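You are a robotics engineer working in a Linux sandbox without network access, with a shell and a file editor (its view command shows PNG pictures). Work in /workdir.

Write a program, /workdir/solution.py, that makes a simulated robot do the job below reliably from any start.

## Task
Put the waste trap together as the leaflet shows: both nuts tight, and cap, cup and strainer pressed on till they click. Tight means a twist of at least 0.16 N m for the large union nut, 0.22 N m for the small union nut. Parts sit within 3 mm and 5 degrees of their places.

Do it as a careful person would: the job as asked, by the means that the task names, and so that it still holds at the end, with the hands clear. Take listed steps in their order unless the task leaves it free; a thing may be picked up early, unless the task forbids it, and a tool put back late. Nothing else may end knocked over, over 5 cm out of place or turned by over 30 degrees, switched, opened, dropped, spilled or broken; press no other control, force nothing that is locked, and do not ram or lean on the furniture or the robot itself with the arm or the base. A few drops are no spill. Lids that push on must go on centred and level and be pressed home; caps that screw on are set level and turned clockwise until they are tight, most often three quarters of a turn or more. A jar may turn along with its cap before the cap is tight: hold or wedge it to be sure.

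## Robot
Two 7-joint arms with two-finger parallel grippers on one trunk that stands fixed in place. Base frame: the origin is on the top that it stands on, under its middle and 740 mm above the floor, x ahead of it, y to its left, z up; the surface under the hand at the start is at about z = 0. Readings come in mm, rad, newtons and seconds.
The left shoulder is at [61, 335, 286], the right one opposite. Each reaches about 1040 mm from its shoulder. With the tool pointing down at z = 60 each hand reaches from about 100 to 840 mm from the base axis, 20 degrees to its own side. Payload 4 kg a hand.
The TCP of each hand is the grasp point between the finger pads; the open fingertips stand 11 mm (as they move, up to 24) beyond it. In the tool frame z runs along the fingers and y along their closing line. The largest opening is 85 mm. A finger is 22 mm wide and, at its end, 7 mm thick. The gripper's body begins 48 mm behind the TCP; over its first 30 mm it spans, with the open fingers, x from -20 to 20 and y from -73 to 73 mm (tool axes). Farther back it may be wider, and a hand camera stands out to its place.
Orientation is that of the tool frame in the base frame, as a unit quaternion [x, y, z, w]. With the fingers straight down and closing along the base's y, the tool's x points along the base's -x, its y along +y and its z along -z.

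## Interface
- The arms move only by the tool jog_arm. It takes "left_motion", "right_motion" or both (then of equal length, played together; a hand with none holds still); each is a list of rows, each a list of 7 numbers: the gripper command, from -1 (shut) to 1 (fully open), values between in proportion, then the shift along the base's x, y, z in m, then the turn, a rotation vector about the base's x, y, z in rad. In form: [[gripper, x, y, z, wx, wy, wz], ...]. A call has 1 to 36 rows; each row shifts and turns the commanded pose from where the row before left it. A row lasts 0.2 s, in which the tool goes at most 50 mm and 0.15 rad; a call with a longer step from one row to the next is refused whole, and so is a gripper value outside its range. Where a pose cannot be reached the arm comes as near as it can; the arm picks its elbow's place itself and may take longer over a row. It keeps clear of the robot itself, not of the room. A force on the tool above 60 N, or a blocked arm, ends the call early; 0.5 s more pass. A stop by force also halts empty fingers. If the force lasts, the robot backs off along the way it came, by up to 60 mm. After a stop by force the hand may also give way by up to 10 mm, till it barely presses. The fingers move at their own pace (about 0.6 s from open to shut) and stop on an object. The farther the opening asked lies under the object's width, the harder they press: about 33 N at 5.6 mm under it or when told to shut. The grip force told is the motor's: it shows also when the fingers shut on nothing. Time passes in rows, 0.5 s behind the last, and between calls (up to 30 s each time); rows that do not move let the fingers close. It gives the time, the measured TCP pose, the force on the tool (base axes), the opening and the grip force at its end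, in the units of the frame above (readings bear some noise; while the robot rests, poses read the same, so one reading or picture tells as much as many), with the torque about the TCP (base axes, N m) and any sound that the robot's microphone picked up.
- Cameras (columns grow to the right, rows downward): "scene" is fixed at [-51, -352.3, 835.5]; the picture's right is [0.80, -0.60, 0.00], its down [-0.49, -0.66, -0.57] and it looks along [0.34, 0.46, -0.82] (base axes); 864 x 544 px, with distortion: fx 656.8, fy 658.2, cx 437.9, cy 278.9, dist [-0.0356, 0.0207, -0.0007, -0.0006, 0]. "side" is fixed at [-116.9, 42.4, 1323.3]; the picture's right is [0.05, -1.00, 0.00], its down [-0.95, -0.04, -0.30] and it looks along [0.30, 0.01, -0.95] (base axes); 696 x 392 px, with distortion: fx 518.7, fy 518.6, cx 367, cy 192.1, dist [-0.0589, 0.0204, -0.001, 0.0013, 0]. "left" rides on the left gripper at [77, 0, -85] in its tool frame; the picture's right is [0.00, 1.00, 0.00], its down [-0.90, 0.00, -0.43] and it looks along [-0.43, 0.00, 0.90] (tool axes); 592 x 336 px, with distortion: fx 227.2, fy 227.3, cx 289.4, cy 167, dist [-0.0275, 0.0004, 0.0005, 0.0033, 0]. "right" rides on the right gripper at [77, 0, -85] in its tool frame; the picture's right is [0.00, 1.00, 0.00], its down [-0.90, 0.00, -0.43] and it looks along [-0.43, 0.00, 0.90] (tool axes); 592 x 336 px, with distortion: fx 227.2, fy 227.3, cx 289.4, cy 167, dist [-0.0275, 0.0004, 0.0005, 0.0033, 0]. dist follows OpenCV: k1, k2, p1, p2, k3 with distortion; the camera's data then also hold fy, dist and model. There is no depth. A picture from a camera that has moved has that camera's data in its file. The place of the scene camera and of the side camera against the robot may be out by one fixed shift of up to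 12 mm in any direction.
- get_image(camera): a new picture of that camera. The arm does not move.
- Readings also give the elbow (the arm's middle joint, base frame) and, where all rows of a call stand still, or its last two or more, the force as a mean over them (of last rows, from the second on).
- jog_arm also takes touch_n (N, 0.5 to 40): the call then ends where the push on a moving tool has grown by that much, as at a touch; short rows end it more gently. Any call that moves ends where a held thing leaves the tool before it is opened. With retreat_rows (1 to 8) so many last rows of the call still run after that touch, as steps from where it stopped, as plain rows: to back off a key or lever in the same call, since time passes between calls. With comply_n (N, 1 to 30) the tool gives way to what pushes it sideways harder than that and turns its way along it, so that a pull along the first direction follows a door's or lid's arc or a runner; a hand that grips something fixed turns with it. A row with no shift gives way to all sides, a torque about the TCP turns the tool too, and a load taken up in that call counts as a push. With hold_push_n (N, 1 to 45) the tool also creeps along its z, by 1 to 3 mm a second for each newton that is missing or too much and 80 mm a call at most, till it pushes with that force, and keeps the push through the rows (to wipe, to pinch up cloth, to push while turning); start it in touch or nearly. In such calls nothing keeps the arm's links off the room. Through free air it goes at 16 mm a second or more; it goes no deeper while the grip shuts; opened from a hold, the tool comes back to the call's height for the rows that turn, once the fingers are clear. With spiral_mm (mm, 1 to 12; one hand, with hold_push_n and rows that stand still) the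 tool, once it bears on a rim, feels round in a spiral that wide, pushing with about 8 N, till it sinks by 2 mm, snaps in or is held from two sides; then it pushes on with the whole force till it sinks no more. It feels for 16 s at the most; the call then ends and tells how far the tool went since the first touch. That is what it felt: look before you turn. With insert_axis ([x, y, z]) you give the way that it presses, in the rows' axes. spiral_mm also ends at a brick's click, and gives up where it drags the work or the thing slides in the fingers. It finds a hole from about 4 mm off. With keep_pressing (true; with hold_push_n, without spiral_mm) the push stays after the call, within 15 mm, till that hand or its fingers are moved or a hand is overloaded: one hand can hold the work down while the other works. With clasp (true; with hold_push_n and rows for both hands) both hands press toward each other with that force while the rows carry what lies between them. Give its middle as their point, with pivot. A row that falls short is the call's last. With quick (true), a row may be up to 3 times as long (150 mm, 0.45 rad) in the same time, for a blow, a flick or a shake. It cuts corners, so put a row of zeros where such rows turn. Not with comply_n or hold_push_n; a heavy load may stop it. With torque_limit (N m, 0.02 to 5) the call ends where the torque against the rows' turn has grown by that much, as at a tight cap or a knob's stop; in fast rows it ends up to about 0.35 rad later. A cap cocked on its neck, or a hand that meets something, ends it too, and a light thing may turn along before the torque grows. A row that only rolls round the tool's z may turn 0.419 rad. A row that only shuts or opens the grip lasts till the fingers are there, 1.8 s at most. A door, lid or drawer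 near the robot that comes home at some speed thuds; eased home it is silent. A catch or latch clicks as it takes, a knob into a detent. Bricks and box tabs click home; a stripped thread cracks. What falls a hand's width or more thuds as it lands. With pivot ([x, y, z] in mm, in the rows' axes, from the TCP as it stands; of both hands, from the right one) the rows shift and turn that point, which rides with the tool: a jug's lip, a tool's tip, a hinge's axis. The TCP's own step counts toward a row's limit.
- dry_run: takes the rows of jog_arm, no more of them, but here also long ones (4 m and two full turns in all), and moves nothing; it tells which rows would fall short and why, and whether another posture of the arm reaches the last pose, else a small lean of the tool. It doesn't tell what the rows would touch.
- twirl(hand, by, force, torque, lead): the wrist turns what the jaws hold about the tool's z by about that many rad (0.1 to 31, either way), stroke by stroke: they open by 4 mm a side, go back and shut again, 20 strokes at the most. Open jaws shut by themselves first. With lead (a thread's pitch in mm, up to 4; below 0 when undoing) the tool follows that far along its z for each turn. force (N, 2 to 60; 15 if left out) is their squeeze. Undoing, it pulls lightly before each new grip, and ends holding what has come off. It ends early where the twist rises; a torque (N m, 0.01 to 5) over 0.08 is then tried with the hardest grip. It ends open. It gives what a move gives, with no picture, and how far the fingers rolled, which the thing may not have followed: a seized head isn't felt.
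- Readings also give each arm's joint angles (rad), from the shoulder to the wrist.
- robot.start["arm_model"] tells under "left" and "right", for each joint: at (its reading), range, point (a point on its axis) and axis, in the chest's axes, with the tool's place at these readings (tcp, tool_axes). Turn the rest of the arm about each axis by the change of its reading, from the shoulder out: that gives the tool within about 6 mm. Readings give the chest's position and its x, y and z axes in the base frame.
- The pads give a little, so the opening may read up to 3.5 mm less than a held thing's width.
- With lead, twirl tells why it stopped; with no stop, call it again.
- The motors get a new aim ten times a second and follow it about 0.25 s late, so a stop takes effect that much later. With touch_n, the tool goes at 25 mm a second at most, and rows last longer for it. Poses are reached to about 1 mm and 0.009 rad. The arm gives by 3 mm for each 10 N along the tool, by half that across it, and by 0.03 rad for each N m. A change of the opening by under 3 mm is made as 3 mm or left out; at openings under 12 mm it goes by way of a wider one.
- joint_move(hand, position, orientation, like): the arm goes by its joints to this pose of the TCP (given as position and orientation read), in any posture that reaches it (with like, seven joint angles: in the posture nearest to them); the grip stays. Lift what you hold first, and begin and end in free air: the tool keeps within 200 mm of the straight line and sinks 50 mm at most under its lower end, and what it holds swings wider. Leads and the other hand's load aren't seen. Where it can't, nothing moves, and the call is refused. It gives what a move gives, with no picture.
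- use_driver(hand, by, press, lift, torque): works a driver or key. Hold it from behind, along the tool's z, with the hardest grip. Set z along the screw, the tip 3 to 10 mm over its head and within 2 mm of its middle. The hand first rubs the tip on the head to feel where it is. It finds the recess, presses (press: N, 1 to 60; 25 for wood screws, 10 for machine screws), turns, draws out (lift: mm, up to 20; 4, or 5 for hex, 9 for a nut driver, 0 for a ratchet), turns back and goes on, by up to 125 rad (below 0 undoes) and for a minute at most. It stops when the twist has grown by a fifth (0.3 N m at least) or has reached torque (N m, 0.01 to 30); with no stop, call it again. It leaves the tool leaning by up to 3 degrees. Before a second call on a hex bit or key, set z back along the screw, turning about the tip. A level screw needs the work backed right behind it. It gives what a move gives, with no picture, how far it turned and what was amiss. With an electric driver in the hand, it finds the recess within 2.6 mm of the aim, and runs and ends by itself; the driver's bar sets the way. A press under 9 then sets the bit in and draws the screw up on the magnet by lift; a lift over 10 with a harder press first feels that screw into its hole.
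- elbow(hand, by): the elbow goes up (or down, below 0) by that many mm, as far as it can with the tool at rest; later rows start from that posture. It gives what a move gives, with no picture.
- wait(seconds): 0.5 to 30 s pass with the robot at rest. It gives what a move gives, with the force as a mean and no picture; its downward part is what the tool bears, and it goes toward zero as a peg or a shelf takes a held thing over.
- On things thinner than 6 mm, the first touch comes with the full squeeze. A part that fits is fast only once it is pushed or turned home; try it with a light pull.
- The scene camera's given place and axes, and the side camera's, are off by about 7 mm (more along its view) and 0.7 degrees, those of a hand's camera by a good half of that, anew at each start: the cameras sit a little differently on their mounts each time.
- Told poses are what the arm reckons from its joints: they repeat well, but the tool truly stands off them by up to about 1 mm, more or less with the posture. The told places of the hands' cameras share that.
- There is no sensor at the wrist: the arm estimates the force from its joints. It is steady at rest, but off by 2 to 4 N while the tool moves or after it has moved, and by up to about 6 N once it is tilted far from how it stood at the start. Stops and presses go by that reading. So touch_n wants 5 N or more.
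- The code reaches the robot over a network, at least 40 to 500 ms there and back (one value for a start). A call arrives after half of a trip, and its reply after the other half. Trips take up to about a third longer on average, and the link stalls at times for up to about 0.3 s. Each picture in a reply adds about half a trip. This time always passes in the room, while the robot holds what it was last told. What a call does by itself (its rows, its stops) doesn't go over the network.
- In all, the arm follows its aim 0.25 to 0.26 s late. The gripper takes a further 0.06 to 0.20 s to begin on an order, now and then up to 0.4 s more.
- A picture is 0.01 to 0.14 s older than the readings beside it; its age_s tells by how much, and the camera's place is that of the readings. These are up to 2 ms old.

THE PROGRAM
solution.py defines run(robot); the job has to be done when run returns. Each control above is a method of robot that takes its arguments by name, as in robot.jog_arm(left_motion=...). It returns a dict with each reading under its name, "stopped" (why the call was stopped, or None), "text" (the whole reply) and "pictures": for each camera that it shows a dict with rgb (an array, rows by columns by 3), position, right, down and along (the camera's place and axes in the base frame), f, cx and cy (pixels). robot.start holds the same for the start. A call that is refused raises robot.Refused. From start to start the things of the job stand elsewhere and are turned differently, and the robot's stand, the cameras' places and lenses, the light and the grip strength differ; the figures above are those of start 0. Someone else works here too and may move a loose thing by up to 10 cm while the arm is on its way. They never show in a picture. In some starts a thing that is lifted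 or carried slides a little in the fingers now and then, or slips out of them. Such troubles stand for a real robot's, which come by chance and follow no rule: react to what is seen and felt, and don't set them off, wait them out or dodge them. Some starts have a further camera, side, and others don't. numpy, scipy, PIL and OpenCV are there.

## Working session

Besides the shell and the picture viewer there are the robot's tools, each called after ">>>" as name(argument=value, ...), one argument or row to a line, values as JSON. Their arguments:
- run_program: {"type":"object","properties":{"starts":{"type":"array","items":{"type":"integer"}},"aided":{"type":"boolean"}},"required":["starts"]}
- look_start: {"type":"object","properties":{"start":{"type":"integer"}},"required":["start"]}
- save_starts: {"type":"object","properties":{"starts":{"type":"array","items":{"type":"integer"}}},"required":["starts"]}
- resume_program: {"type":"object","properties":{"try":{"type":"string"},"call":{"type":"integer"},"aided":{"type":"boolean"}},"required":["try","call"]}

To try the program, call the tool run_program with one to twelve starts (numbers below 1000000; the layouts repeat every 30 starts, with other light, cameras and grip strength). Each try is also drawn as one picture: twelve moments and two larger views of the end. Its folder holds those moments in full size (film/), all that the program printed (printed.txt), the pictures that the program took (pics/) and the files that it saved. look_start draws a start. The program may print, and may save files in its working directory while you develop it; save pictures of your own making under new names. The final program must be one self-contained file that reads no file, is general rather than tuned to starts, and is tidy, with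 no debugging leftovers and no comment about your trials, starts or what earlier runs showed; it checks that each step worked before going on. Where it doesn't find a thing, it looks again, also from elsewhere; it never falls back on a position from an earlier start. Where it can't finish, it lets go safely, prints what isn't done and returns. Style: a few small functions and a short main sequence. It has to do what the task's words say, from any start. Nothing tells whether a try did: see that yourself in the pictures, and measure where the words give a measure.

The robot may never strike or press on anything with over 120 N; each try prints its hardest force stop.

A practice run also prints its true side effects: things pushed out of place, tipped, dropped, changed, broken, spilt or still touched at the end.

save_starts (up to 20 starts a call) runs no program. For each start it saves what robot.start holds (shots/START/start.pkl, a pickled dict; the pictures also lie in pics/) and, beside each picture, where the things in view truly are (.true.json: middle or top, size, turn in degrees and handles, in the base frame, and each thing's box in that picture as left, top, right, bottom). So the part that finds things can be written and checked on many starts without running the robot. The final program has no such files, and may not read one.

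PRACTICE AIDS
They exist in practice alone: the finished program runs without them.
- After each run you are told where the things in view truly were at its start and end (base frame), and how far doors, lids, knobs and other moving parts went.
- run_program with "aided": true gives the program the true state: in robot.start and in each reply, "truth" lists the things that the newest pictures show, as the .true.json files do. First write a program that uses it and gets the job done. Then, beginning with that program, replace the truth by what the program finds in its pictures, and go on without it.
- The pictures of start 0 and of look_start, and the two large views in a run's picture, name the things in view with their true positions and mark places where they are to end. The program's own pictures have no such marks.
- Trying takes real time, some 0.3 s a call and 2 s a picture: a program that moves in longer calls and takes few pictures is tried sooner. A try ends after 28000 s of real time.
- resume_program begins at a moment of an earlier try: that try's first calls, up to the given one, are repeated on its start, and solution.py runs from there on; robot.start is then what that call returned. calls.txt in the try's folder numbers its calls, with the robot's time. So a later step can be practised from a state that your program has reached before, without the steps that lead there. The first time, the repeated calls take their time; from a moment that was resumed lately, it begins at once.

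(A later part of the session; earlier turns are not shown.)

```bash
cd /workdir; cat src/a_geometry.py src/b_things.py
```

```text
"""Assembles the waste trap with two arms, guided by the hand cameras.

Lengths are in mm, angles in rad and forces in N, in the robot's base frame.
"""
import re
from collections import namedtuple
from copy import copy
from functools import cached_property, lru_cache

import cv2
import numpy as np
from scipy import ndimage
from scipy.spatial.transform import Rotation, Slerp

X, Y, Z = np.eye(3)
DOWN = np.diag([-1.0, 1.0, -1.0])
HEADINGS = np.arange(0, 2 * np.pi, np.pi / 12)
CIRCLE = np.c_[np.cos(HEADINGS), np.sin(HEADINGS), 0 * HEADINGS]
RANDOM = np.random.default_rng(0)


# ---------------------------------------------------------------- geometry

def turn(vector):
    return Rotation.from_rotvec(vector).as_matrix()


def norm(vectors):
    return np.sqrt(np.einsum('...i,...i', vectors, vectors))


def unit(vectors):
    return vectors / np.maximum(norm(vectors), 1e-9)[..., None]


def wrap(angle):
    return (angle + np.pi) % (2 * np.pi) - np.pi


def angle_between(a, b):
    return np.arctan2(norm(np.cross(a, b)), (a * b).sum(-1))


def swing(a, b):
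    """The rotation vector that takes direction a to direction b the shortest way."""
    return unit(np.cross(a, b) + 1e-7 * X) * angle_between(a, b)[..., None]


def lattice(*axes):
    return np.stack(np.meshgrid(*axes, indexing='ij'), -1).reshape(-1, len(axes))


def lookup(image, column, row, border=cv2.BORDER_REPLICATE):
    """The image's values at any array of fractional pixel positions."""
    count, width = column.size, 1024
    maps = np.zeros((2, (count // width + 1) * width), np.float32)
    maps[0, :count], maps[1, :count] = column.ravel(), row.ravel()
    values = cv2.remap(image, *maps.reshape(2, -1, width), cv2.INTER_LINEAR, borderMode=border)
    return values.reshape(-1, *image.shape[2:])[:count].reshape(column.shape + image.shape[2:])


class Round:
    """A solid of revolution about z, from its closed (radius, height) profile."""
    CELL, MARGIN = 0.25, 10

    def __init__(self, profile):
        self.profile = np.array(profile, float)
        self.profile[:, 1] -= self.profile[:, 1].max() / 2
        self.radius, self.half = self.profile.max(0)
        self.reach = np.hypot(self.radius, self.half)
        self.limit = np.array([self.radius, self.half]) + self.MARGIN
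        heights = np.arange(-self.limit[1], self.limit[1] + 0.1, self.CELL)
        cells = lattice(heights, np.arange(0, self.limit[0] + 0.1, self.CELL))[:, ::-1]
        gap, inside = np.full(len(cells), 1e3), np.zeros(len(cells), bool)
        for a, b in zip(self.profile, np.roll(self.profile, -1, 0)):
            share = np.clip((cells - a) @ (b - a) / ((b - a) @ (b - a)), 0, 1)
            if a[0] or b[0]:
                gap = np.minimum(gap, norm(cells - a - share[:, None] * (b - a)))
            if a[1] != b[1]:
                crossing = a[0] + (cells[:, 1] - a[1]) * (b[0] - a[0]) / (b[1] - a[1])
                inside ^= ((a[1] > cells[:, 1]) != (b[1] > cells[:, 1])) & (crossing > cells[:, 0])
        self.table = np.where(inside, -gap, gap).reshape(len(heights), -1).astype(np.float32)

    def distance(self, points):
        r, z = np.hypot(points[..., 0], points[..., 1]), points[..., 2]
        beyond = np.hypot(np.maximum(r - self.limit[0], 0), np.maximum(abs(z) - self.limit[1], 0))
        return lookup(self.table, r / self.CELL, (z + self.limit[1]) / self.CELL) + beyond

    def outline(self, eye):
        """Points and tangents of the rims and of the silhouette seen from the eye."""
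        points, tangents = [], []
        range_, bearing = np.hypot(*eye[:2]), np.arctan2(eye[1], eye[0])
        for (r, z), (r2, z2) in zip(self.profile, np.roll(self.profile, -1, 0)):
            if r > 0:
                angles = np.linspace(0, 2 * np.pi, int(2 * r) + 6, endpoint=False)
                radial = np.c_[np.cos(angles), np.sin(angles), 0 * angles]
                points.append(r * radial + z * Z)
                tangents.append(radial[:, [1, 0, 2]] * [-1, 1, 0])
            cosine = (r + (r2 - r) * (eye[2] - z) / (z2 - z)) / range_ if abs(z2 - z) > 2.5 else 2
            for angle in (bearing + np.arccos(cosine) * np.array([-1, 1]) if abs(cosine) < 1 else ()):
                radial = np.array([np.cos(angle), np.sin(angle), 0])
                line, steps = line_points(r * radial + z * Z, r2 * radial + z2 * Z, 2.5)
                points.append(line)
                tangents.append(steps)
        return np.vstack(points), np.vstack(tangents)


def line_points(a, b, spacing):
    count = max(1, int(norm(b - a) / spacing))
    return a + (np.arange(count)[:, None] + 0.5) / count * (b - a), np.tile(unit(b - a), (count, 1))


class Box:
    def __init__(self, *size):
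        self.half = np.array(size) / 2
        self.reach = norm(self.half)
        self.corners = lattice([-1, 1], [-1, 1], [-1, 1]) * self.half

    def distance(self, points):
        excess = abs(points) - self.half
        return norm(np.maximum(excess, 0)) + np.minimum(np.maximum(np.maximum(excess[..., 0], excess[..., 1]), excess[..., 2]), 0)

    def outline(self, eye):
        lines = [line_points(self.corners[i], self.corners[i | bit], 6)
                 for i in range(8) for bit in (1, 2, 4) if not i & bit]
        return [np.vstack(column) for column in zip(*lines)]

    def surface(self):
        spacing = np.clip(self.half.min(), 6, 16)
        points = lattice(*[np.linspace(-half, half, int(2 * half / spacing) + 2) for half in self.half])
        return points[self.distance(points) > -0.01]


class Body:
    """Solids, each with its offset and rotation, placed together in the room."""

    def __init__(self, solids, centre=(0, 0, 0), rotation=np.eye(3), seen=None):
        self.solids, self.centre, self.rotation = solids, np.array(centre, float), rotation
        self.seen = seen or len(solids)

    @property
    def axis(self):
        return self.rotation[:, 2]

    def at(self, centre, rotation):
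        return Body(self.solids, centre, rotation, self.seen)

    def moved(self, shift, rotation_vector=(0, 0, 0)):
        return self.at(self.centre + shift, turn(rotation_vector) @ self.rotation)

    def carried(self, position, rotation):
        """The body in the room, if its place is given in a frame with that pose."""
        return self.at(position + rotation @ self.centre, rotation @ self.rotation)

    def seen_from(self, position, rotation):
        """The body in a frame with that pose."""
        return self.at((self.centre - position) @ rotation, rotation.T @ self.rotation)

    def point(self, local):
        return self.centre + np.asarray(local, float) @ self.rotation.T

    def placed(self):
        return [(shape, self.point(offset), self.rotation @ axes) for shape, offset, axes in self.solids]

    def distance(self, points):
        return np.min([shape.distance((points - centre) @ axes) for shape, centre, axes in self.placed()], 0)

    def outline(self, eye):
        """The outline of the solids whose edges are worth matching in a picture."""
        pieces = [(*shape.outline((eye - centre) @ axes), centre, axes)
                  for shape, centre, axes in self.placed()[:self.seen]]
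        return (np.vstack([points @ axes.T + centre for points, _, centre, axes in pieces]),
                np.vstack([tangents @ axes.T for _, tangents, _, axes in pieces]))


def solid(shape, offset=(0, 0, 0), rotation_vector=(0, 0, 0)):
    return shape, np.array(offset, float), turn(rotation_vector)


def rod(radius, length):
    return Round([(0, 0), (radius, 0), (radius, length), (0, length)])


def tube(inner, outer, length):
    return Round([(inner, 0), (outer, 0), (outer, length), (inner, length)])


def hidden(eye, points, bodies):
    """Which points the bodies hide from the eye."""
    rays, lengths = unit(eye - points), norm(eye - points)
    result = np.zeros(len(points), bool)
    for shape, centre, axes in (each for body in bodies for each in body.placed()):
        middle = ((centre - points) * rays).sum(1)
        chord = shape.reach ** 2 - norm(centre - points) ** 2 + middle ** 2
        half = np.sqrt(np.maximum(chord, 0))
        near, far = np.maximum(middle - half, 0), np.minimum(middle + half, lengths)
        i = np.flatnonzero((far > near) & ~result)
        if len(i):
            steps = near[i, None] + (far - near)[i, None] * np.linspace(0, 1, 48) ** 1.5
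            samples = ((points[i] - centre) @ axes)[:, None] + steps[..., None] * (rays[i] @ axes)[:, None]
            result[i] = shape.distance(samples).min(1) < -0.2
    return result


def gaps(points, bodies):
    """For each solid of the bodies, how near the points come to it; only roughly where that is far."""
    def gap(shape, centre, axes):
        rough = shape.distance((points[::23] - centre) @ axes).min()
        return rough if rough > 60 else shape.distance((points - centre) @ axes).min()

    return np.array([gap(*each) for body in bodies for each in body.placed()])


def template_of(body, outer, low, high, margin, count):
    """Points inside the body and in a shell round its outer form, with weights that compare the two."""
    points = RANDOM.uniform(low, high, (40000, 3))
    gap = outer.distance(points)
    inside, shell = points[body.distance(points) < -0.3][:count], points[(gap > margin) & (gap < 2 * margin)][:count]
    return np.vstack([inside, shell]), np.r_[np.full(len(inside), 1 / len(inside)), np.full(len(shell), -1 / len(shell))]


# ---------------------------------------------------------------- the things of the job

LEVELS = np.array([0, 8, 16])  # the table, the board, and the trap's plate or the gasket's pedestal
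LEAN = np.radians(63)
FURNITURE = Body([
    solid(Box(2000, 3000, 100), (0, 0, -50)),  # the table
    solid(Box(400, 3000, 2000), (870, 0, 0)), solid(Box(400, 3000, 400), (650, 0, 930)),  # the wall and what hangs on it
    solid(Box(220, 110, 900), (-20, 0, 450)),  # a camera's stand
    solid(Box(120, 120, 360), (60, 335, 180)), solid(Box(120, 120, 360), (60, -335, 180))])  # the feet of the arms
BOARD = Body([solid(Box(260, 560, 8), (0, 0, 4)), solid(rod(27, 8), (-40, 235, 12)),
              solid(rod(11, 16), (70, 160, 16)), solid(tube(11, 14, 12), (70, -160, 14))], seen=1)
LEAFLET = Body([solid(Box(297, 420, 4), (69, 0, 133), -LEAN * Y),
                solid(Box(180, 420, 8), (96, 0, 0))], seen=1)
TRAP = Body([
    solid(tube(16.3, 21, 25), (0, 0, 100.5)),
    solid(tube(10.7, 15.7, 25), (100, 0, 100.5)),
    solid(rod(16.1, 36), (0, 44, 71), np.pi / 2 * X),
    solid(Box(200, 120, 8), (45, 0, 12)),
    solid(Round([(0, 0), (32, 0), (32, 68), (25.8, 74), (20, 72), (0, 72)]), (0, 0, 52)),
    solid(rod(12.5, 84), (70, 0, 60), np.pi / 2 * Y),
    solid(rod(15, 34), (100, 0, 71))], seen=5)


def fingertip(opening):
    """How far the fingertips stand beyond the TCP."""
    return np.sqrt(57.15 ** 2 - (opening / 2 - 5.3) ** 2) - 32.4


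def gripper(opening):
    """The solids of the hand in its tool frame: two pads, the links behind them and the body."""
    def link(a, b, width, thickness):
        (y, z), (dy, dz) = np.add(a, b) / 2, np.subtract(b, a)
        return [solid(Box(width, thickness, np.hypot(dy, dz)), (0, side * y, z), -side * np.arctan2(dy, dz) * X)
                for side in (1, -1)]

    face, tip = opening / 2, fingertip(opening)
    knuckle = np.array([face + 7.5, tip - 44.5])
    crank = np.arctan2(knuckle[1] + 77.5, knuckle[0] - 13.2) - 0.99
    driver = (30.6 + 31.7 * np.cos(crank), -83.5 + 31.7 * np.sin(crank))
    return (link((face + 3.6, tip - 37.5), (face + 3.6, tip), 22, 7.2)
            + link((face + 11, tip - 46), (face + 9, tip - 18), 24, 12)
            + link((13.2, -77.5), knuckle + unit(knuckle - [13.2, -77.5]) * 5, 39, 12)
            + link(knuckle, knuckle + [22, -8], 28, 14)
            + link(driver, knuckle + [18, -6.5], 28, 12)
            + link((30.6, -83.5), driver, 28, 14)
            + [solid(Box(44, 60, 40), (0, 0, -83)), solid(Box(90, 84, 100), (-10, 0, -133))])


CAMERA = np.array([77, 0, -85])
CAMERA_AND_WRIST = [solid(Box(36, 28, 31), (80, 0, -104)), solid(Box(60, 94, 30), (55, 0, -153)),
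                    solid(Box(96, 96, 180), (0, 0, -270))]


@lru_cache
def hand_points(opening):
    """Points all over the hand, in its tool frame."""
    return np.vstack([shape.surface() @ axes.T + offset for shape, offset, axes in gripper(opening) + CAMERA_AND_WRIST])


Grip = namedtuple('Grip', 'height span width beyond wall pitches')


def across(height, width, beyond):
    """A grip across the part at a height above its lower end, with the fingertips that far beyond."""
    return Grip(height, width, width, beyond, 0, np.radians(range(-150, 151, 15)))


def by_wall(height, width, radius, pitches=(0,)):
    """A grip on a ring's wall, which leaves it round. A pitched finger puts only its corner into a narrow bore."""
    return Grip(height, width, width, 0, radius, np.radians(pitches))


def squashing(span, width):
    """A grip across a ring, which gives from its span to that width."""
    return Grip(2, span, width, 0, 0, np.radians(range(-75, 76, 15)))


class Part:
    """A round part.

    seat: where its centre ends, along the trap and above the table.
    grip: how it is held to be put on.
    spare: a grip that serves only to turn it over or to bring it to a better spot.
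    push: the opening at which the fingertips bear on it, and the height at which they do.
    travel: how far it goes from where it is set on to its seat.
    twist: the torque at which it is tight, in N m.
    """

    def __init__(self, name, profile, seat, grip, spare=None, push=None, travel=0, twist=0, colour='neutral'):
        self.name, self.colour, self.grip, self.spare = name, colour, grip, spare
        self.push, self.travel, self.twist = push, travel, twist
        self.seat = np.array([seat[0], 0, seat[1]])
        self.shape = Round(profile)
        self.model = Body([solid(self.shape)])
        outer = cv2.convexHull(np.float32(profile + [(0, z) for _, z in profile]))[:, 0]
        extent = np.full(3, self.shape.reach + 8)
        self.template = template_of(self.model, Round(outer), -extent, extent, 4, 80)
        self.inside = self.template[0][self.template[1] > 0]
        self.looks = np.array([self.look(slant) for slant in np.linspace(0.02, np.pi - 0.02, 25)], np.float32)
        self.reversible = len(profile) == 4

    def look(self, slant):
        """Points and tangents of the outline that shows from that angle to the axis."""
        eye = 250 * np.array([np.sin(slant), 0, np.cos(slant)])
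        points, tangents = self.model.outline(eye)
        length = np.cumsum(norm(np.cross(tangents, unit(eye))) * ~hidden(eye, points, [self.model]))
        chosen = np.searchsorted(length, (np.arange(60) + 0.5) / 60 * length[-1])
        return np.vstack([points[chosen], points[chosen] + 0.5 * tangents[chosen]])

    def at(self, centre, axis=Z):
        return self.model.at(centre, turn(swing(Z, axis)))

    def ways(self, axis):
        """The ways round in which it can lie along a line."""
        return [axis] if self.reversible else [axis, -axis]

    def depth(self, axes):
        """How far the lowest point lies under the centre."""
        upright = np.asarray(axes)[..., 2:]
        radii, heights = self.shape.profile.T
        return (radii * np.sqrt(np.maximum(1 - upright ** 2, 0)) - heights * upright).max(-1)

    def settled(self, body, supports):
        """The measured pose, set exactly on end where the part stands level on the table or on the supports."""
        axis = -body.axis if self.reversible and body.axis[2] < 0 else body.axis
        foot = body.centre * [1, 1, 0] + self.shape.profile[:2, 0].mean() * CIRCLE
        under = np.min([support.distance(foot + np.outer(LEVELS - 1, Z)[:, None]) for support in [FURNITURE, *supports]], 0) < 0
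        miss = LEVELS[under.mean(1) > 0.5].max() + self.shape.half - body.centre[2]
        if abs(axis[2]) > 0.993 and abs(miss) < 5:
            return self.at(body.centre + miss * Z, np.sign(axis[2]) * Z)
        return self.at(body.centre, axis)


HOSE = Part('hose tail', [(5.7, 0), (10.5, 0), (10.5, 56), (8.7, 57), (8.7, 78), (5.7, 78)],
            (100, 127), across(45, 21, 14), push=(0, 78))
PIPE = Part('tail pipe', [(13.4, 0), (16, 0), (16, 85), (13.4, 85)],
            (0, 130.5), across(50, 32, 14), push=(23, 85))
RED = Part('small sealing ring', [(11, 0), (14.7, 0), (14.7, 9), (11, 9)],
           (100, 117.5), by_wall(4, 5, 12.5, (37, 45)), squashing(30, 14.5), push=(23, 9), travel=53, colour='red')
BLUE = Part('large sealing ring', [(16.5, 0), (20.2, 0), (20.2, 9), (16.5, 9)],
            (0, 117.5), by_wall(4, 8.2, 16.4), squashing(41, 19.5), push=(34, 9), travel=60, colour='blue')
LARGE_NUT = Part('large union nut', [(22.4, 0), (26.3, 0), (26.3, 27), (16.4, 27), (16.4, 24), (22.4, 24)],
                 (0, 113), across(19, 52.8, 9), across(8, 52.8, 9), travel=5.5, twist=0.16)
SMALL_NUT = Part('small union nut', [(16.9, 0), (20.9, 0), (20.9, 27), (10.9, 27), (10.9, 24), (16.9, 24)],
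                 (100, 112.5), across(19, 41.6, 9), across(8, 41.6, 9), travel=6, twist=0.22)
CAP = Part('blanking cap', [(9.4, 0), (12.7, 0), (12.7, 18), (0, 18), (0, 15), (9.4, 15)],
           (100, 160), across(12, 26, 6), across(5, 26, 6), push=(0, 18), travel=1)
CUP = Part('waste cup', [(16.3, 0), (19.6, 0), (19.6, 18), (29, 28.7), (29, 45), (21.7, 45), (21.7, 48),
                         (19.4, 48), (19.4, 28.7), (13.1, 22), (13.1, 18), (16.3, 18)],
           (0, 179), across(38, 58, 7), across(8, 39.2, 6), push=(32, 48), travel=1.4)
GASKET = Part('sink gasket', [(22.7, 0), (28.8, 0), (28.8, 5), (22.7, 5)],
              (0, 202.5), by_wall(2, 9, 24.3), travel=3)
STRAINER = Part('sink strainer', [(17, 0), (18.5, 0), (18.5, 16), (29.4, 16), (29.4, 18), (4, 18), (4, 22), (7.1, 22),
                                  (7.1, 38), (0, 38), (0, 16), (17, 16)],
                (0, 209), across(29, 14.8, 9), across(3, 37, 6), push=(0, 38), travel=1)
PARTS = HOSE, PIPE, RED, BLUE, LARGE_NUT, SMALL_NUT, CAP, CUP, GASKET, STRAINER
TUBES, SEALS, NUTS, CLICKING = (HOSE, PIPE), (RED, BLUE), (LARGE_NUT, SMALL_NUT), (CAP, CUP, STRAINER)
GOES_ON = {RED: HOSE, BLUE: PIPE, SMALL_NUT: HOSE, CAP: HOSE, CUP: PIPE, GASKET: CUP, STRAINER: CUP}
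```

```bash
cd /workdir; cat src/d_arm.py src/e_scene.py
```

```text
# ---------------------------------------------------------------- moving

class Mishap(Exception):
    """A step went wrong in a way that a fresh look and another try may mend."""

    def __init__(self, what, place=None):
        super().__init__(what)
        self.place = place


def turns_between(first, second):
    return Rotation.from_matrix(second @ np.swapaxes(first, -1, -2)).as_rotvec()


def upright_tool(headings):
    return turn(np.multiply.outer(headings, Z)) @ DOWN


class Arm:
    """One arm. A posture is its bearing, lean, elbow bend and three wrist angles, with the elbow straight up."""
    UPPER, FORE, HAND = 420.8, 314.4, 309.4
    LOW, HIGH = np.array([[-2.4, -1.0, 0.25, -2.3, 0.3, -2.6], [2.4, 1.9, 2.5, 2.3, 1.95, 2.6]])
    FLIP = np.diag([-1.0, -1.0, 1.0])
    CEILING = 345  # the greatest height at which the TCP travels

    def __init__(self, robot, side, sign, sounds):
        self.robot, self.side, self.sign, self.sounds = robot, side, sign, sounds
        self.shoulder = np.array([60, 335 * sign, 286])
        self.mount = np.zeros(6)  # how the camera sits off its told place and axes
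        self.held, self.hold = None, None  # the held body, in the tool frame, and the grip on it
        self.note(robot.start)
        self.asked = self.opening

    def note(self, reply):
        self.position, self.joints = (np.array(reply[f'{self.side}_{key}'], float) for key in ('position', 'joint angles'))
        self.rotation = Rotation.from_quat(reply[f'{self.side}_orientation']).as_matrix()
        self.opening, self.squeeze = reply[f'{self.side}_opening'], reply[f'{self.side}_gripper_force']
        self.sounds += re.findall('snap|click|pop', str(reply.get('heard')))
        return reply

    def call(self, control, **arguments):
        try:
            return self.note(getattr(self.robot, control)(**arguments))
        except self.robot.Refused as refusal:
            raise Mishap(f'the robot refused: {refusal}') from refusal

    def load(self):
        """The held body in the room."""
        return self.held.carried(self.position, self.rotation)

    def points(self, opening):
        """Points all over the hand and what it holds, in the tool frame."""
        if self.held:
            return np.vstack([hand_points(round(self.opening)), self.held.outline(CAMERA)[0]])
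        return hand_points(round(opening))

    def parking(self):
        return np.array([330, 610 * self.sign, 310.0]), upright_tool(self.sign * 2.2)

    def postures(self, positions, rotations):
        wrists = positions - self.HAND * rotations[..., 2] - self.shoulder
        cosines = (norm(wrists) ** 2 - self.UPPER ** 2 - self.FORE ** 2) / (2 * self.UPPER * self.FORE)
        bends = np.clip(np.arccos(np.clip(cosines, -1, 1)), self.LOW[2] - 0.02, self.HIGH[2] + 0.02)
        bearings = np.arctan2(wrists[:, 1], wrists[:, 0])
        leans = angle_between(wrists, Z) - np.arctan2(self.FORE * np.sin(bends), self.UPPER + self.FORE * np.cos(bends))
        forearms = Rotation.from_euler('ZY', np.c_[bearings, leans + bends])
        return np.c_[bearings, leans, bends, (forearms.inv() * Rotation.from_matrix(rotations @ self.FLIP)).as_euler('ZYZ')]

    def poses(self, postures):
        uppers = Rotation.from_euler('ZY', postures[:, :2])
        forearms = uppers * Rotation.from_rotvec(postures[:, 2:3] * Y)
        rotations = (forearms * Rotation.from_euler('ZYZ', postures[:, 3:])).as_matrix() @ self.FLIP
        return self.shoulder + uppers.apply(self.UPPER * Z) + forearms.apply(self.FORE * Z) + self.HAND * rotations[..., 2], rotations

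    def strain(self, positions, rotations):
        """A cost for each pose that grows near the joints' limits and is infinite beyond them."""
        postures = self.postures(positions, rotations)
        room = np.minimum(postures - self.LOW, self.HIGH - postures)
        return np.where(room.min(1) > 0, 0.6 * np.exp(-abs(room) / 0.25).sum(1), np.inf)

    def effort(self, positions, rotations):
        """About how many seconds it takes to get to each pose."""
        changes = self.postures(positions, rotations) - self.postures(self.position[None], self.rotation[None])
        return abs(changes[:, 5]) / 0.7 + norm(positions - self.position) / 200

    def jog(self, shifts, turns, **options):
        """Plays the rows and tells whether a touch ended them."""
        rows = np.c_[np.full(len(shifts), np.clip(self.asked / 42.5 - 1, -1, 1)), np.divide(shifts, 1000), turns]
        for some in np.split(rows, range(36, len(rows), 36)):
            stopped = self.play(some, **options)
            if 'left the tool' in stopped and self.held:
                self.held = None
                raise Mishap('it slipped out of the fingers', self.position)
            if stopped and 'left the tool' not in stopped and not options:
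                played = int(next(iter(re.findall(r'row (\d+)', stopped)), len(some)))
                self.play(some[:played][:-4:-1] * np.r_[1, [-1] * 6])
                raise Mishap(f'the {self.side} arm met something and backed off')
            if stopped:
                return True
        return False

    def play(self, rows, **options):
        return self.call('jog_arm', **{f'{self.side}_motion': rows.tolist()}, **options)['stopped'] or ''

    def shift(self, shift, turning=(0, 0, 0), step=20, **options):
        count = int(max(norm(shift) / step, norm(turning) / 0.12)) + 1
        return self.jog([np.divide(shift, count)] * count, [np.divide(turning, count)] * count, **options)

    def feel(self, position, force):
        """Goes straight to a position unless something is in the way. A first touch may be just friction in the joints."""
        for _ in range(2):
            if not self.shift(position - self.position, step=5, touch_n=force):
                return

    def settle(self, position, rotation, tolerance=1):
        """Goes straight to a pose nearby and makes good what it falls short by."""
        for _ in range(4):
            shift, turning = position - self.position, turns_between(self.rotation, rotation)
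            if norm(shift * [1, 1, 0.4]) > tolerance or norm(turning) > 0.012:
                self.shift(shift * (1 if norm(shift) > 2 else 0.7), turning)
        self.expect(position, 3)

    def expect(self, position, tolerance):
        if norm((position - self.position) * [1, 1, 0.4]) > tolerance:
            raise Mishap(f'the {self.side} arm fell short of its goal')

    def grip(self, opening):
        self.asked = opening
        self.shift(0 * Z)

    def route(self, position, rotation, height, bulge):
        """Poses that go straight up to a height, across by the joints and bulging along x, and straight down."""
        def riser(foot, turned):
            return self.postures(np.linspace(foot, [*foot[:2], height], 12), np.tile(turned, (12, 1, 1)))

        up, down = riser(self.position, self.rotation), riser(position, rotation)[::-1]
        up[:, 5] = self.sign * self.joints[6] + wrap(up[:, 5] - self.sign * self.joints[6])
        positions, rotations = self.poses(np.vstack([up, np.linspace(up[-1], down[0], 30), down]))
        positions[12:-12, 0] += bulge * np.sqrt(np.linspace(0, 2, 30) * np.linspace(2, 0, 30))
        return positions, rotations

    def travel(self, position, rotation, bodies, opening=None):
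        """Goes to a pose over the bodies, as low as clears them well."""
        self.asked = self.asked if opening is None else opening
        points, best, least = self.points(max(self.opening, self.asked)), None, np.inf
        lowest = min(max(self.position[2], position[2]), self.CEILING)
        for bulge, height in lattice([0, -50, -100, 50, 100], np.r_[np.arange(lowest, self.CEILING, 30), self.CEILING]):
            positions, rotations = self.route(position, rotation, height, bulge)
            room = np.min([gaps(p + points @ r.T, bodies) for p, r in zip(positions[13:-13], rotations[13:-13])], 0)
            lack = np.maximum(20 - room, 0).sum()
            if room.min() > 2 and lack < least - 2:
                best, least = (np.vstack([self.position, positions]), np.vstack([[self.rotation], rotations])), lack
            if least <= 2:
                break
        if best is None:
            raise Mishap(f'the {self.side} arm finds no clear way')
        self.follow(*best)
        self.expect(position, 25)

    def follow(self, positions, rotations):
        """Follows closely spaced poses, easing in and out."""
        efforts = np.maximum(norm(np.diff(positions, axis=0)) / 40, norm(turns_between(rotations[:-1], rotations[1:])) / 0.14)
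        times = np.r_[0, np.cumsum(efforts + 1e-6)]
        paces = np.r_[0, 0.4, np.ones(int(times[-1])), 0.6, 0.2]
        moments = np.minimum(np.cumsum(paces) / paces.sum(), 1) * times[-1]
        places = np.transpose([np.interp(moments, times, column) for column in positions.T])
        turned = Slerp(times, Rotation.from_matrix(rotations))(moments).as_matrix()
        self.jog(np.diff(places, axis=0), turns_between(turned[:-1], turned[1:]))

    def unfold(self, position, rotation):
        """Goes by the joints into the posture with the elbow straight up."""
        angles = self.postures(position[None], rotation[None])[0] * [-self.sign, 1, 1, self.sign, 1, self.sign]
        self.call('joint_move', hand=self.side, position=position.tolist(), like=np.insert(angles, 2, 0).tolist(),
                  orientation=Rotation.from_matrix(rotation).as_quat().tolist())

    def park(self, bodies):
        """Goes out of the other arm's way and puts the elbow up again if it has swung aside."""
        self.travel(*self.parking(), bodies, 85)
        if abs(self.joints[2]) > 0.4:
            self.unfold(*self.parking())

    def look(self):
        picture = self.robot.get_image(camera=self.side)['pictures'][self.side]
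        return View(picture, self.mount, Body(gripper(self.opening), self.position, self.rotation))


# ---------------------------------------------------------------- knowing where things are

SWEEP = [(307, 60, 0), (327, 338, 0.6), (350, 57, 1.6), (424, 113, 3.0), (408, 284, 3.5), (350, 303, 4.7)]
TABLE = np.array([[110, -500, -8], [610, 540, 104]])


def cheapest(costs, surcharge):
    """The index and total of the cheapest choice. The surcharge is dear to work out, so it is asked only while it can matter."""
    best, least, floor = None, np.inf, 4
    for i in np.argsort(costs):
        if costs[i] + 0.7 * floor >= least:
            break
        extra = surcharge(i)
        floor = min(floor, extra)
        if costs[i] + extra < least:
            best, least = i, costs[i] + extra
    return best, least


class Scene:
    """The arms, and where the things were last seen. The trap's body grows by each part that is done."""

    def __init__(self, robot):
        self.sounds = []  # of parts that snap on or pop off
        self.arms = [Arm(robot, 'left', 1, self.sounds), Arm(robot, 'right', -1, self.sounds)]
        self.arm, self.trap, self.props, self.loose, self.done = None, None, [], {}, []

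    def seat(self, part):
        return part.at(self.trap.point(part.seat))

    def due(self):
        return next(part for part in PARTS if part not in self.done)

    def top(self):
        return max([113] + [part.seat[2] + part.shape.half for part in self.done])

    def things(self, but=None):
        return [self.trap] * bool(self.trap) + self.clutter(but)

    def clutter(self, but=None):
        return self.props + [body for part, body in self.loose.items() if part is not but]

    def obstacles(self, but=None):
        return [FURNITURE, *self.things(but)]

    def use(self, arm):
        """Parks the arm that was at work, unless it is this one."""
        if self.arm not in (arm, None):
            self.arm.park(self.obstacles())
        self.arm = arm

    def look_round(self, place, count, distance=80, subject=None):
        """Views of a place from well different sides."""
        arm, views = self.arm, []
        headings, pitches, asides, backs = lattice(HEADINGS[::2], [0, -0.5, 0.6], [-35, 0, 60], distance + np.array([0, 40, 100, 160])).T
        rotations = upright_tool(headings) @ turn(pitches[:, None] * Y)
        positions = place - asides[:, None] * rotations[..., 0] - backs[:, None] * rotations[..., 2]
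        eyes = positions + rotations @ CAMERA
        costs = norm(eyes - place) / 60 + arm.strain(positions, rotations) + 6 * abs(pitches) + RANDOM.uniform(0, 0.6, len(eyes))
        probes = place + 20 * CIRCLE + 6 * Z

        @lru_cache(None)
        def drawback(i):
            if gaps(positions[i] + arm.points(85) @ rotations[i].T, self.obstacles()).min() < 20:
                return np.inf
            return 5 * hidden(eyes[i], probes, self.things(subject)).mean()

        for _ in range(count):
            best, _ = cheapest(costs + 0.15 * arm.effort(positions, rotations), drawback)
            if best is None:
                raise Mishap('there is no room to look')
            arm.travel(positions[best], rotations[best], self.obstacles(), None if arm.held else 85)
            views.append(arm.look())
            costs = costs + 5 * np.exp(-angle_between(eyes - place, eyes[best] - place) / 0.45)
        return views

    def sweep(self, arm, shift):
        """Views of an arm's half of the table."""
        self.use(arm)
        for x, y, heading in SWEEP:
            position = np.array([x, arm.sign * y, max(210, self.top() + 60)]) + shift * [1, arm.sign, 1]
            arm.travel(position, upright_tool(arm.sign * heading), self.obstacles(), 85)
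            yield arm.look()

    def calibrate(self, views):
        """Finds the trap and, from how it looks from all sides, how the working arm's camera sits."""
        self.trap = find_standing(views, self.trap or TRAP, 'neutral', (14, 74, 106))
        close = [view for x in (0, 100) for view in self.look_round(self.trap.point((x, 0, self.top())), 2, 45)]
        own = [view for view in views + close if view.mount is self.arm.mount]
        for _ in range(2):
            self.trap, quality = refine(own, self.trap, STANDING, [4, 4, 0.04, 3, 3, 7, 0.01, 0.01, 0.01], self.clutter(), self.arm.mount)
        if quality < 0.35:
            self.arm.mount[:] = 0
            raise Mishap('the trap does not show clearly')

    def survey(self, shift=0 * Z):
        """Looks over the whole table with both arms."""
        views, self.loose = [], {}
        for arm in sorted(self.arms, key=lambda each: each is not self.arm):
            views += self.sweep(arm, shift)
            if not arm.mount.any():
                self.calibrate(views)
        self.track_trap(views)
        board = refine(views, find_standing(views, BOARD, 'green', (7,)), STANDING, [4, 4, 0.02], [self.trap])[0]
        leaflet = refine(views, find_standing(views, LEAFLET, 'neutral', (2,)), STANDING, [6, 8, 0.02], [self.trap])[0]
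        self.props = [board if board.rotation[0, 0] > 0 else board.moved(0, np.pi * Z), leaflet]
        self.update(views, *TABLE)

    def search(self, place):
        """Looks afresh at what lies round a place."""
        views = self.look_round(np.r_[place[:2], 20], 6, 170)
        self.track_trap(views)
        self.update(views, *np.clip(np.r_[place[:2], 0] + np.outer([-170, 170], [1, 1, 1]), *TABLE))

    def update(self, views, low, high):
        found = find_parts(views, [part for part in PARTS if part not in self.done], low, high,
                           [self.trap, self.props[1]], [self.trap, *self.props])
        self.loose.update(found)

    def fit_trap(self, views, trap, others):
        """The best fit of the trap, from where it is taken to be or, if that fits poorly, from places round about."""
        fits = [refine(views, trap, STANDING, [3, 3, 0.04], others)]
        if fits[0][1] < 0.36:
            for x, yaw in lattice([0, 100], [-0.2, -0.1, 0.1, 0.2]):
                start = trap.moved(trap.rotation @ (X - turn(yaw * Z) @ X) * x, yaw * Z)
                fits.append(refine(views, start, STANDING, [6, 6, 0.04], others))
            fits.append(refine(views, max(fits, key=lambda fit: fit[1])[0], STANDING, [3, 3, 0.04], others))
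        return max(fits, key=lambda fit: fit[1])

    def track_trap(self, views, others=()):
        """Follows the trap's small shifts, and looks for it again if it isn't where it was."""
        trap, quality = self.fit_trap(views, self.trap, [*others, *self.clutter()])
        if quality < 0.28:
            views = self.look_round(self.trap.point((45, 0, 60)), 5, self.top() + 30)
            trap, quality = self.fit_trap(views, find_standing(views, self.trap, 'neutral', (14, 74, 106)), [])
        if quality < 0.28:
            raise Mishap('the trap does not show clearly')
        self.trap = trap

    def track_top(self, view, part, others):
        """Takes the trap to stand right under one of its parts, which can lean or sit a little off."""
        seat, rest = self.seat(part), self.trap_with([each for each in self.done if each is not part])
        body, quality = refine([view], seat, STANDING[:2], [1.5, 1.5], [rest, *others])
        if quality > 0.35 and norm(body.centre - seat.centre) < 3:
            self.trap = self.trap.moved(body.centre - seat.centre)

    def confirm(self, part, views, doubt=False):
        """Measures a loose part again in close views, the last of which has to show it by itself."""
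        others, known = self.things(part), self.loose[part]
        body, quality = refine_part(views, part, known, others, (3, 3, 2, 0.08, 0.08))
        if doubt:
            level = body.centre[2] - part.depth(body.axis)[()]
            fits = poses_near(part, body.centre, level + np.array([-3, 0, 3]), views, others)
            fits += [refine_part(views, part, part.at(body.centre, axis), others) for axis in part.ways(body.axis)[1:]]
            body, _ = max([(body, quality + 0.04), *fits], key=lambda fit: fit[1])
        if agreement(views[-1:], body, others) < 0.25 or not doubt and body.axis @ known.axis < 0.9:
            raise Mishap('it does not lie as it was seen')
        self.loose[part] = part.settled(body, others)

    def inspect(self, part):
        """Looks for the part on the trap, and notes where it is. A fit that sinks into the trap has only found the trap's edges."""
        views = self.look_round(self.seat(part).centre, 3, 60, part)
        self.loose.pop(part, None)
        self.track_trap(views, [self.seat(part)])
        seat = self.seat(part)

        def worth(fit):
            return fit[1] * (fit[0].centre[2] > part.seat[2] - 3)

        fit = refine_part(views, part, seat, self.things(), (1.5, 1.5, 3, 0.06, 0.06))
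        if worth(fit) < 0.4:
            levels = np.arange(part.seat[2] - part.shape.half, self.top() + 4, 3)
            fit = max([(fit[0], fit[1] + 0.04), *poses_near(part, seat.centre, levels, views, self.things())], key=worth)
        if worth(fit) > 0.35:
            self.loose[part] = part.settled(fit[0], [])

    def offset(self, part):
        """How far a part is beside its seat, above it, and tilted."""
        body = self.loose[part]
        shift = body.centre - self.seat(part).centre
        return norm(shift[:2]), shift[2], angle_between(body.axis, Z)

    def trap_with(self, parts):
        solids = [solid(part.shape, part.seat) for part in parts]
        return Body(solids + TRAP.solids, self.trap.centre, self.trap.rotation, len(solids) + TRAP.seen)

    def finish(self, part):
        del self.loose[part]
        self.done.append(part)
        self.trap = self.trap_with(self.done)

    def reopen(self, part):
        """Takes a part and those on top of it to be loose again, and returns them."""
        parts = self.done[self.done.index(part):]
        self.loose.update({each: self.seat(each) for each in parts})
        del self.done[-len(parts):]
        self.trap = self.trap_with(self.done)
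        return parts
```

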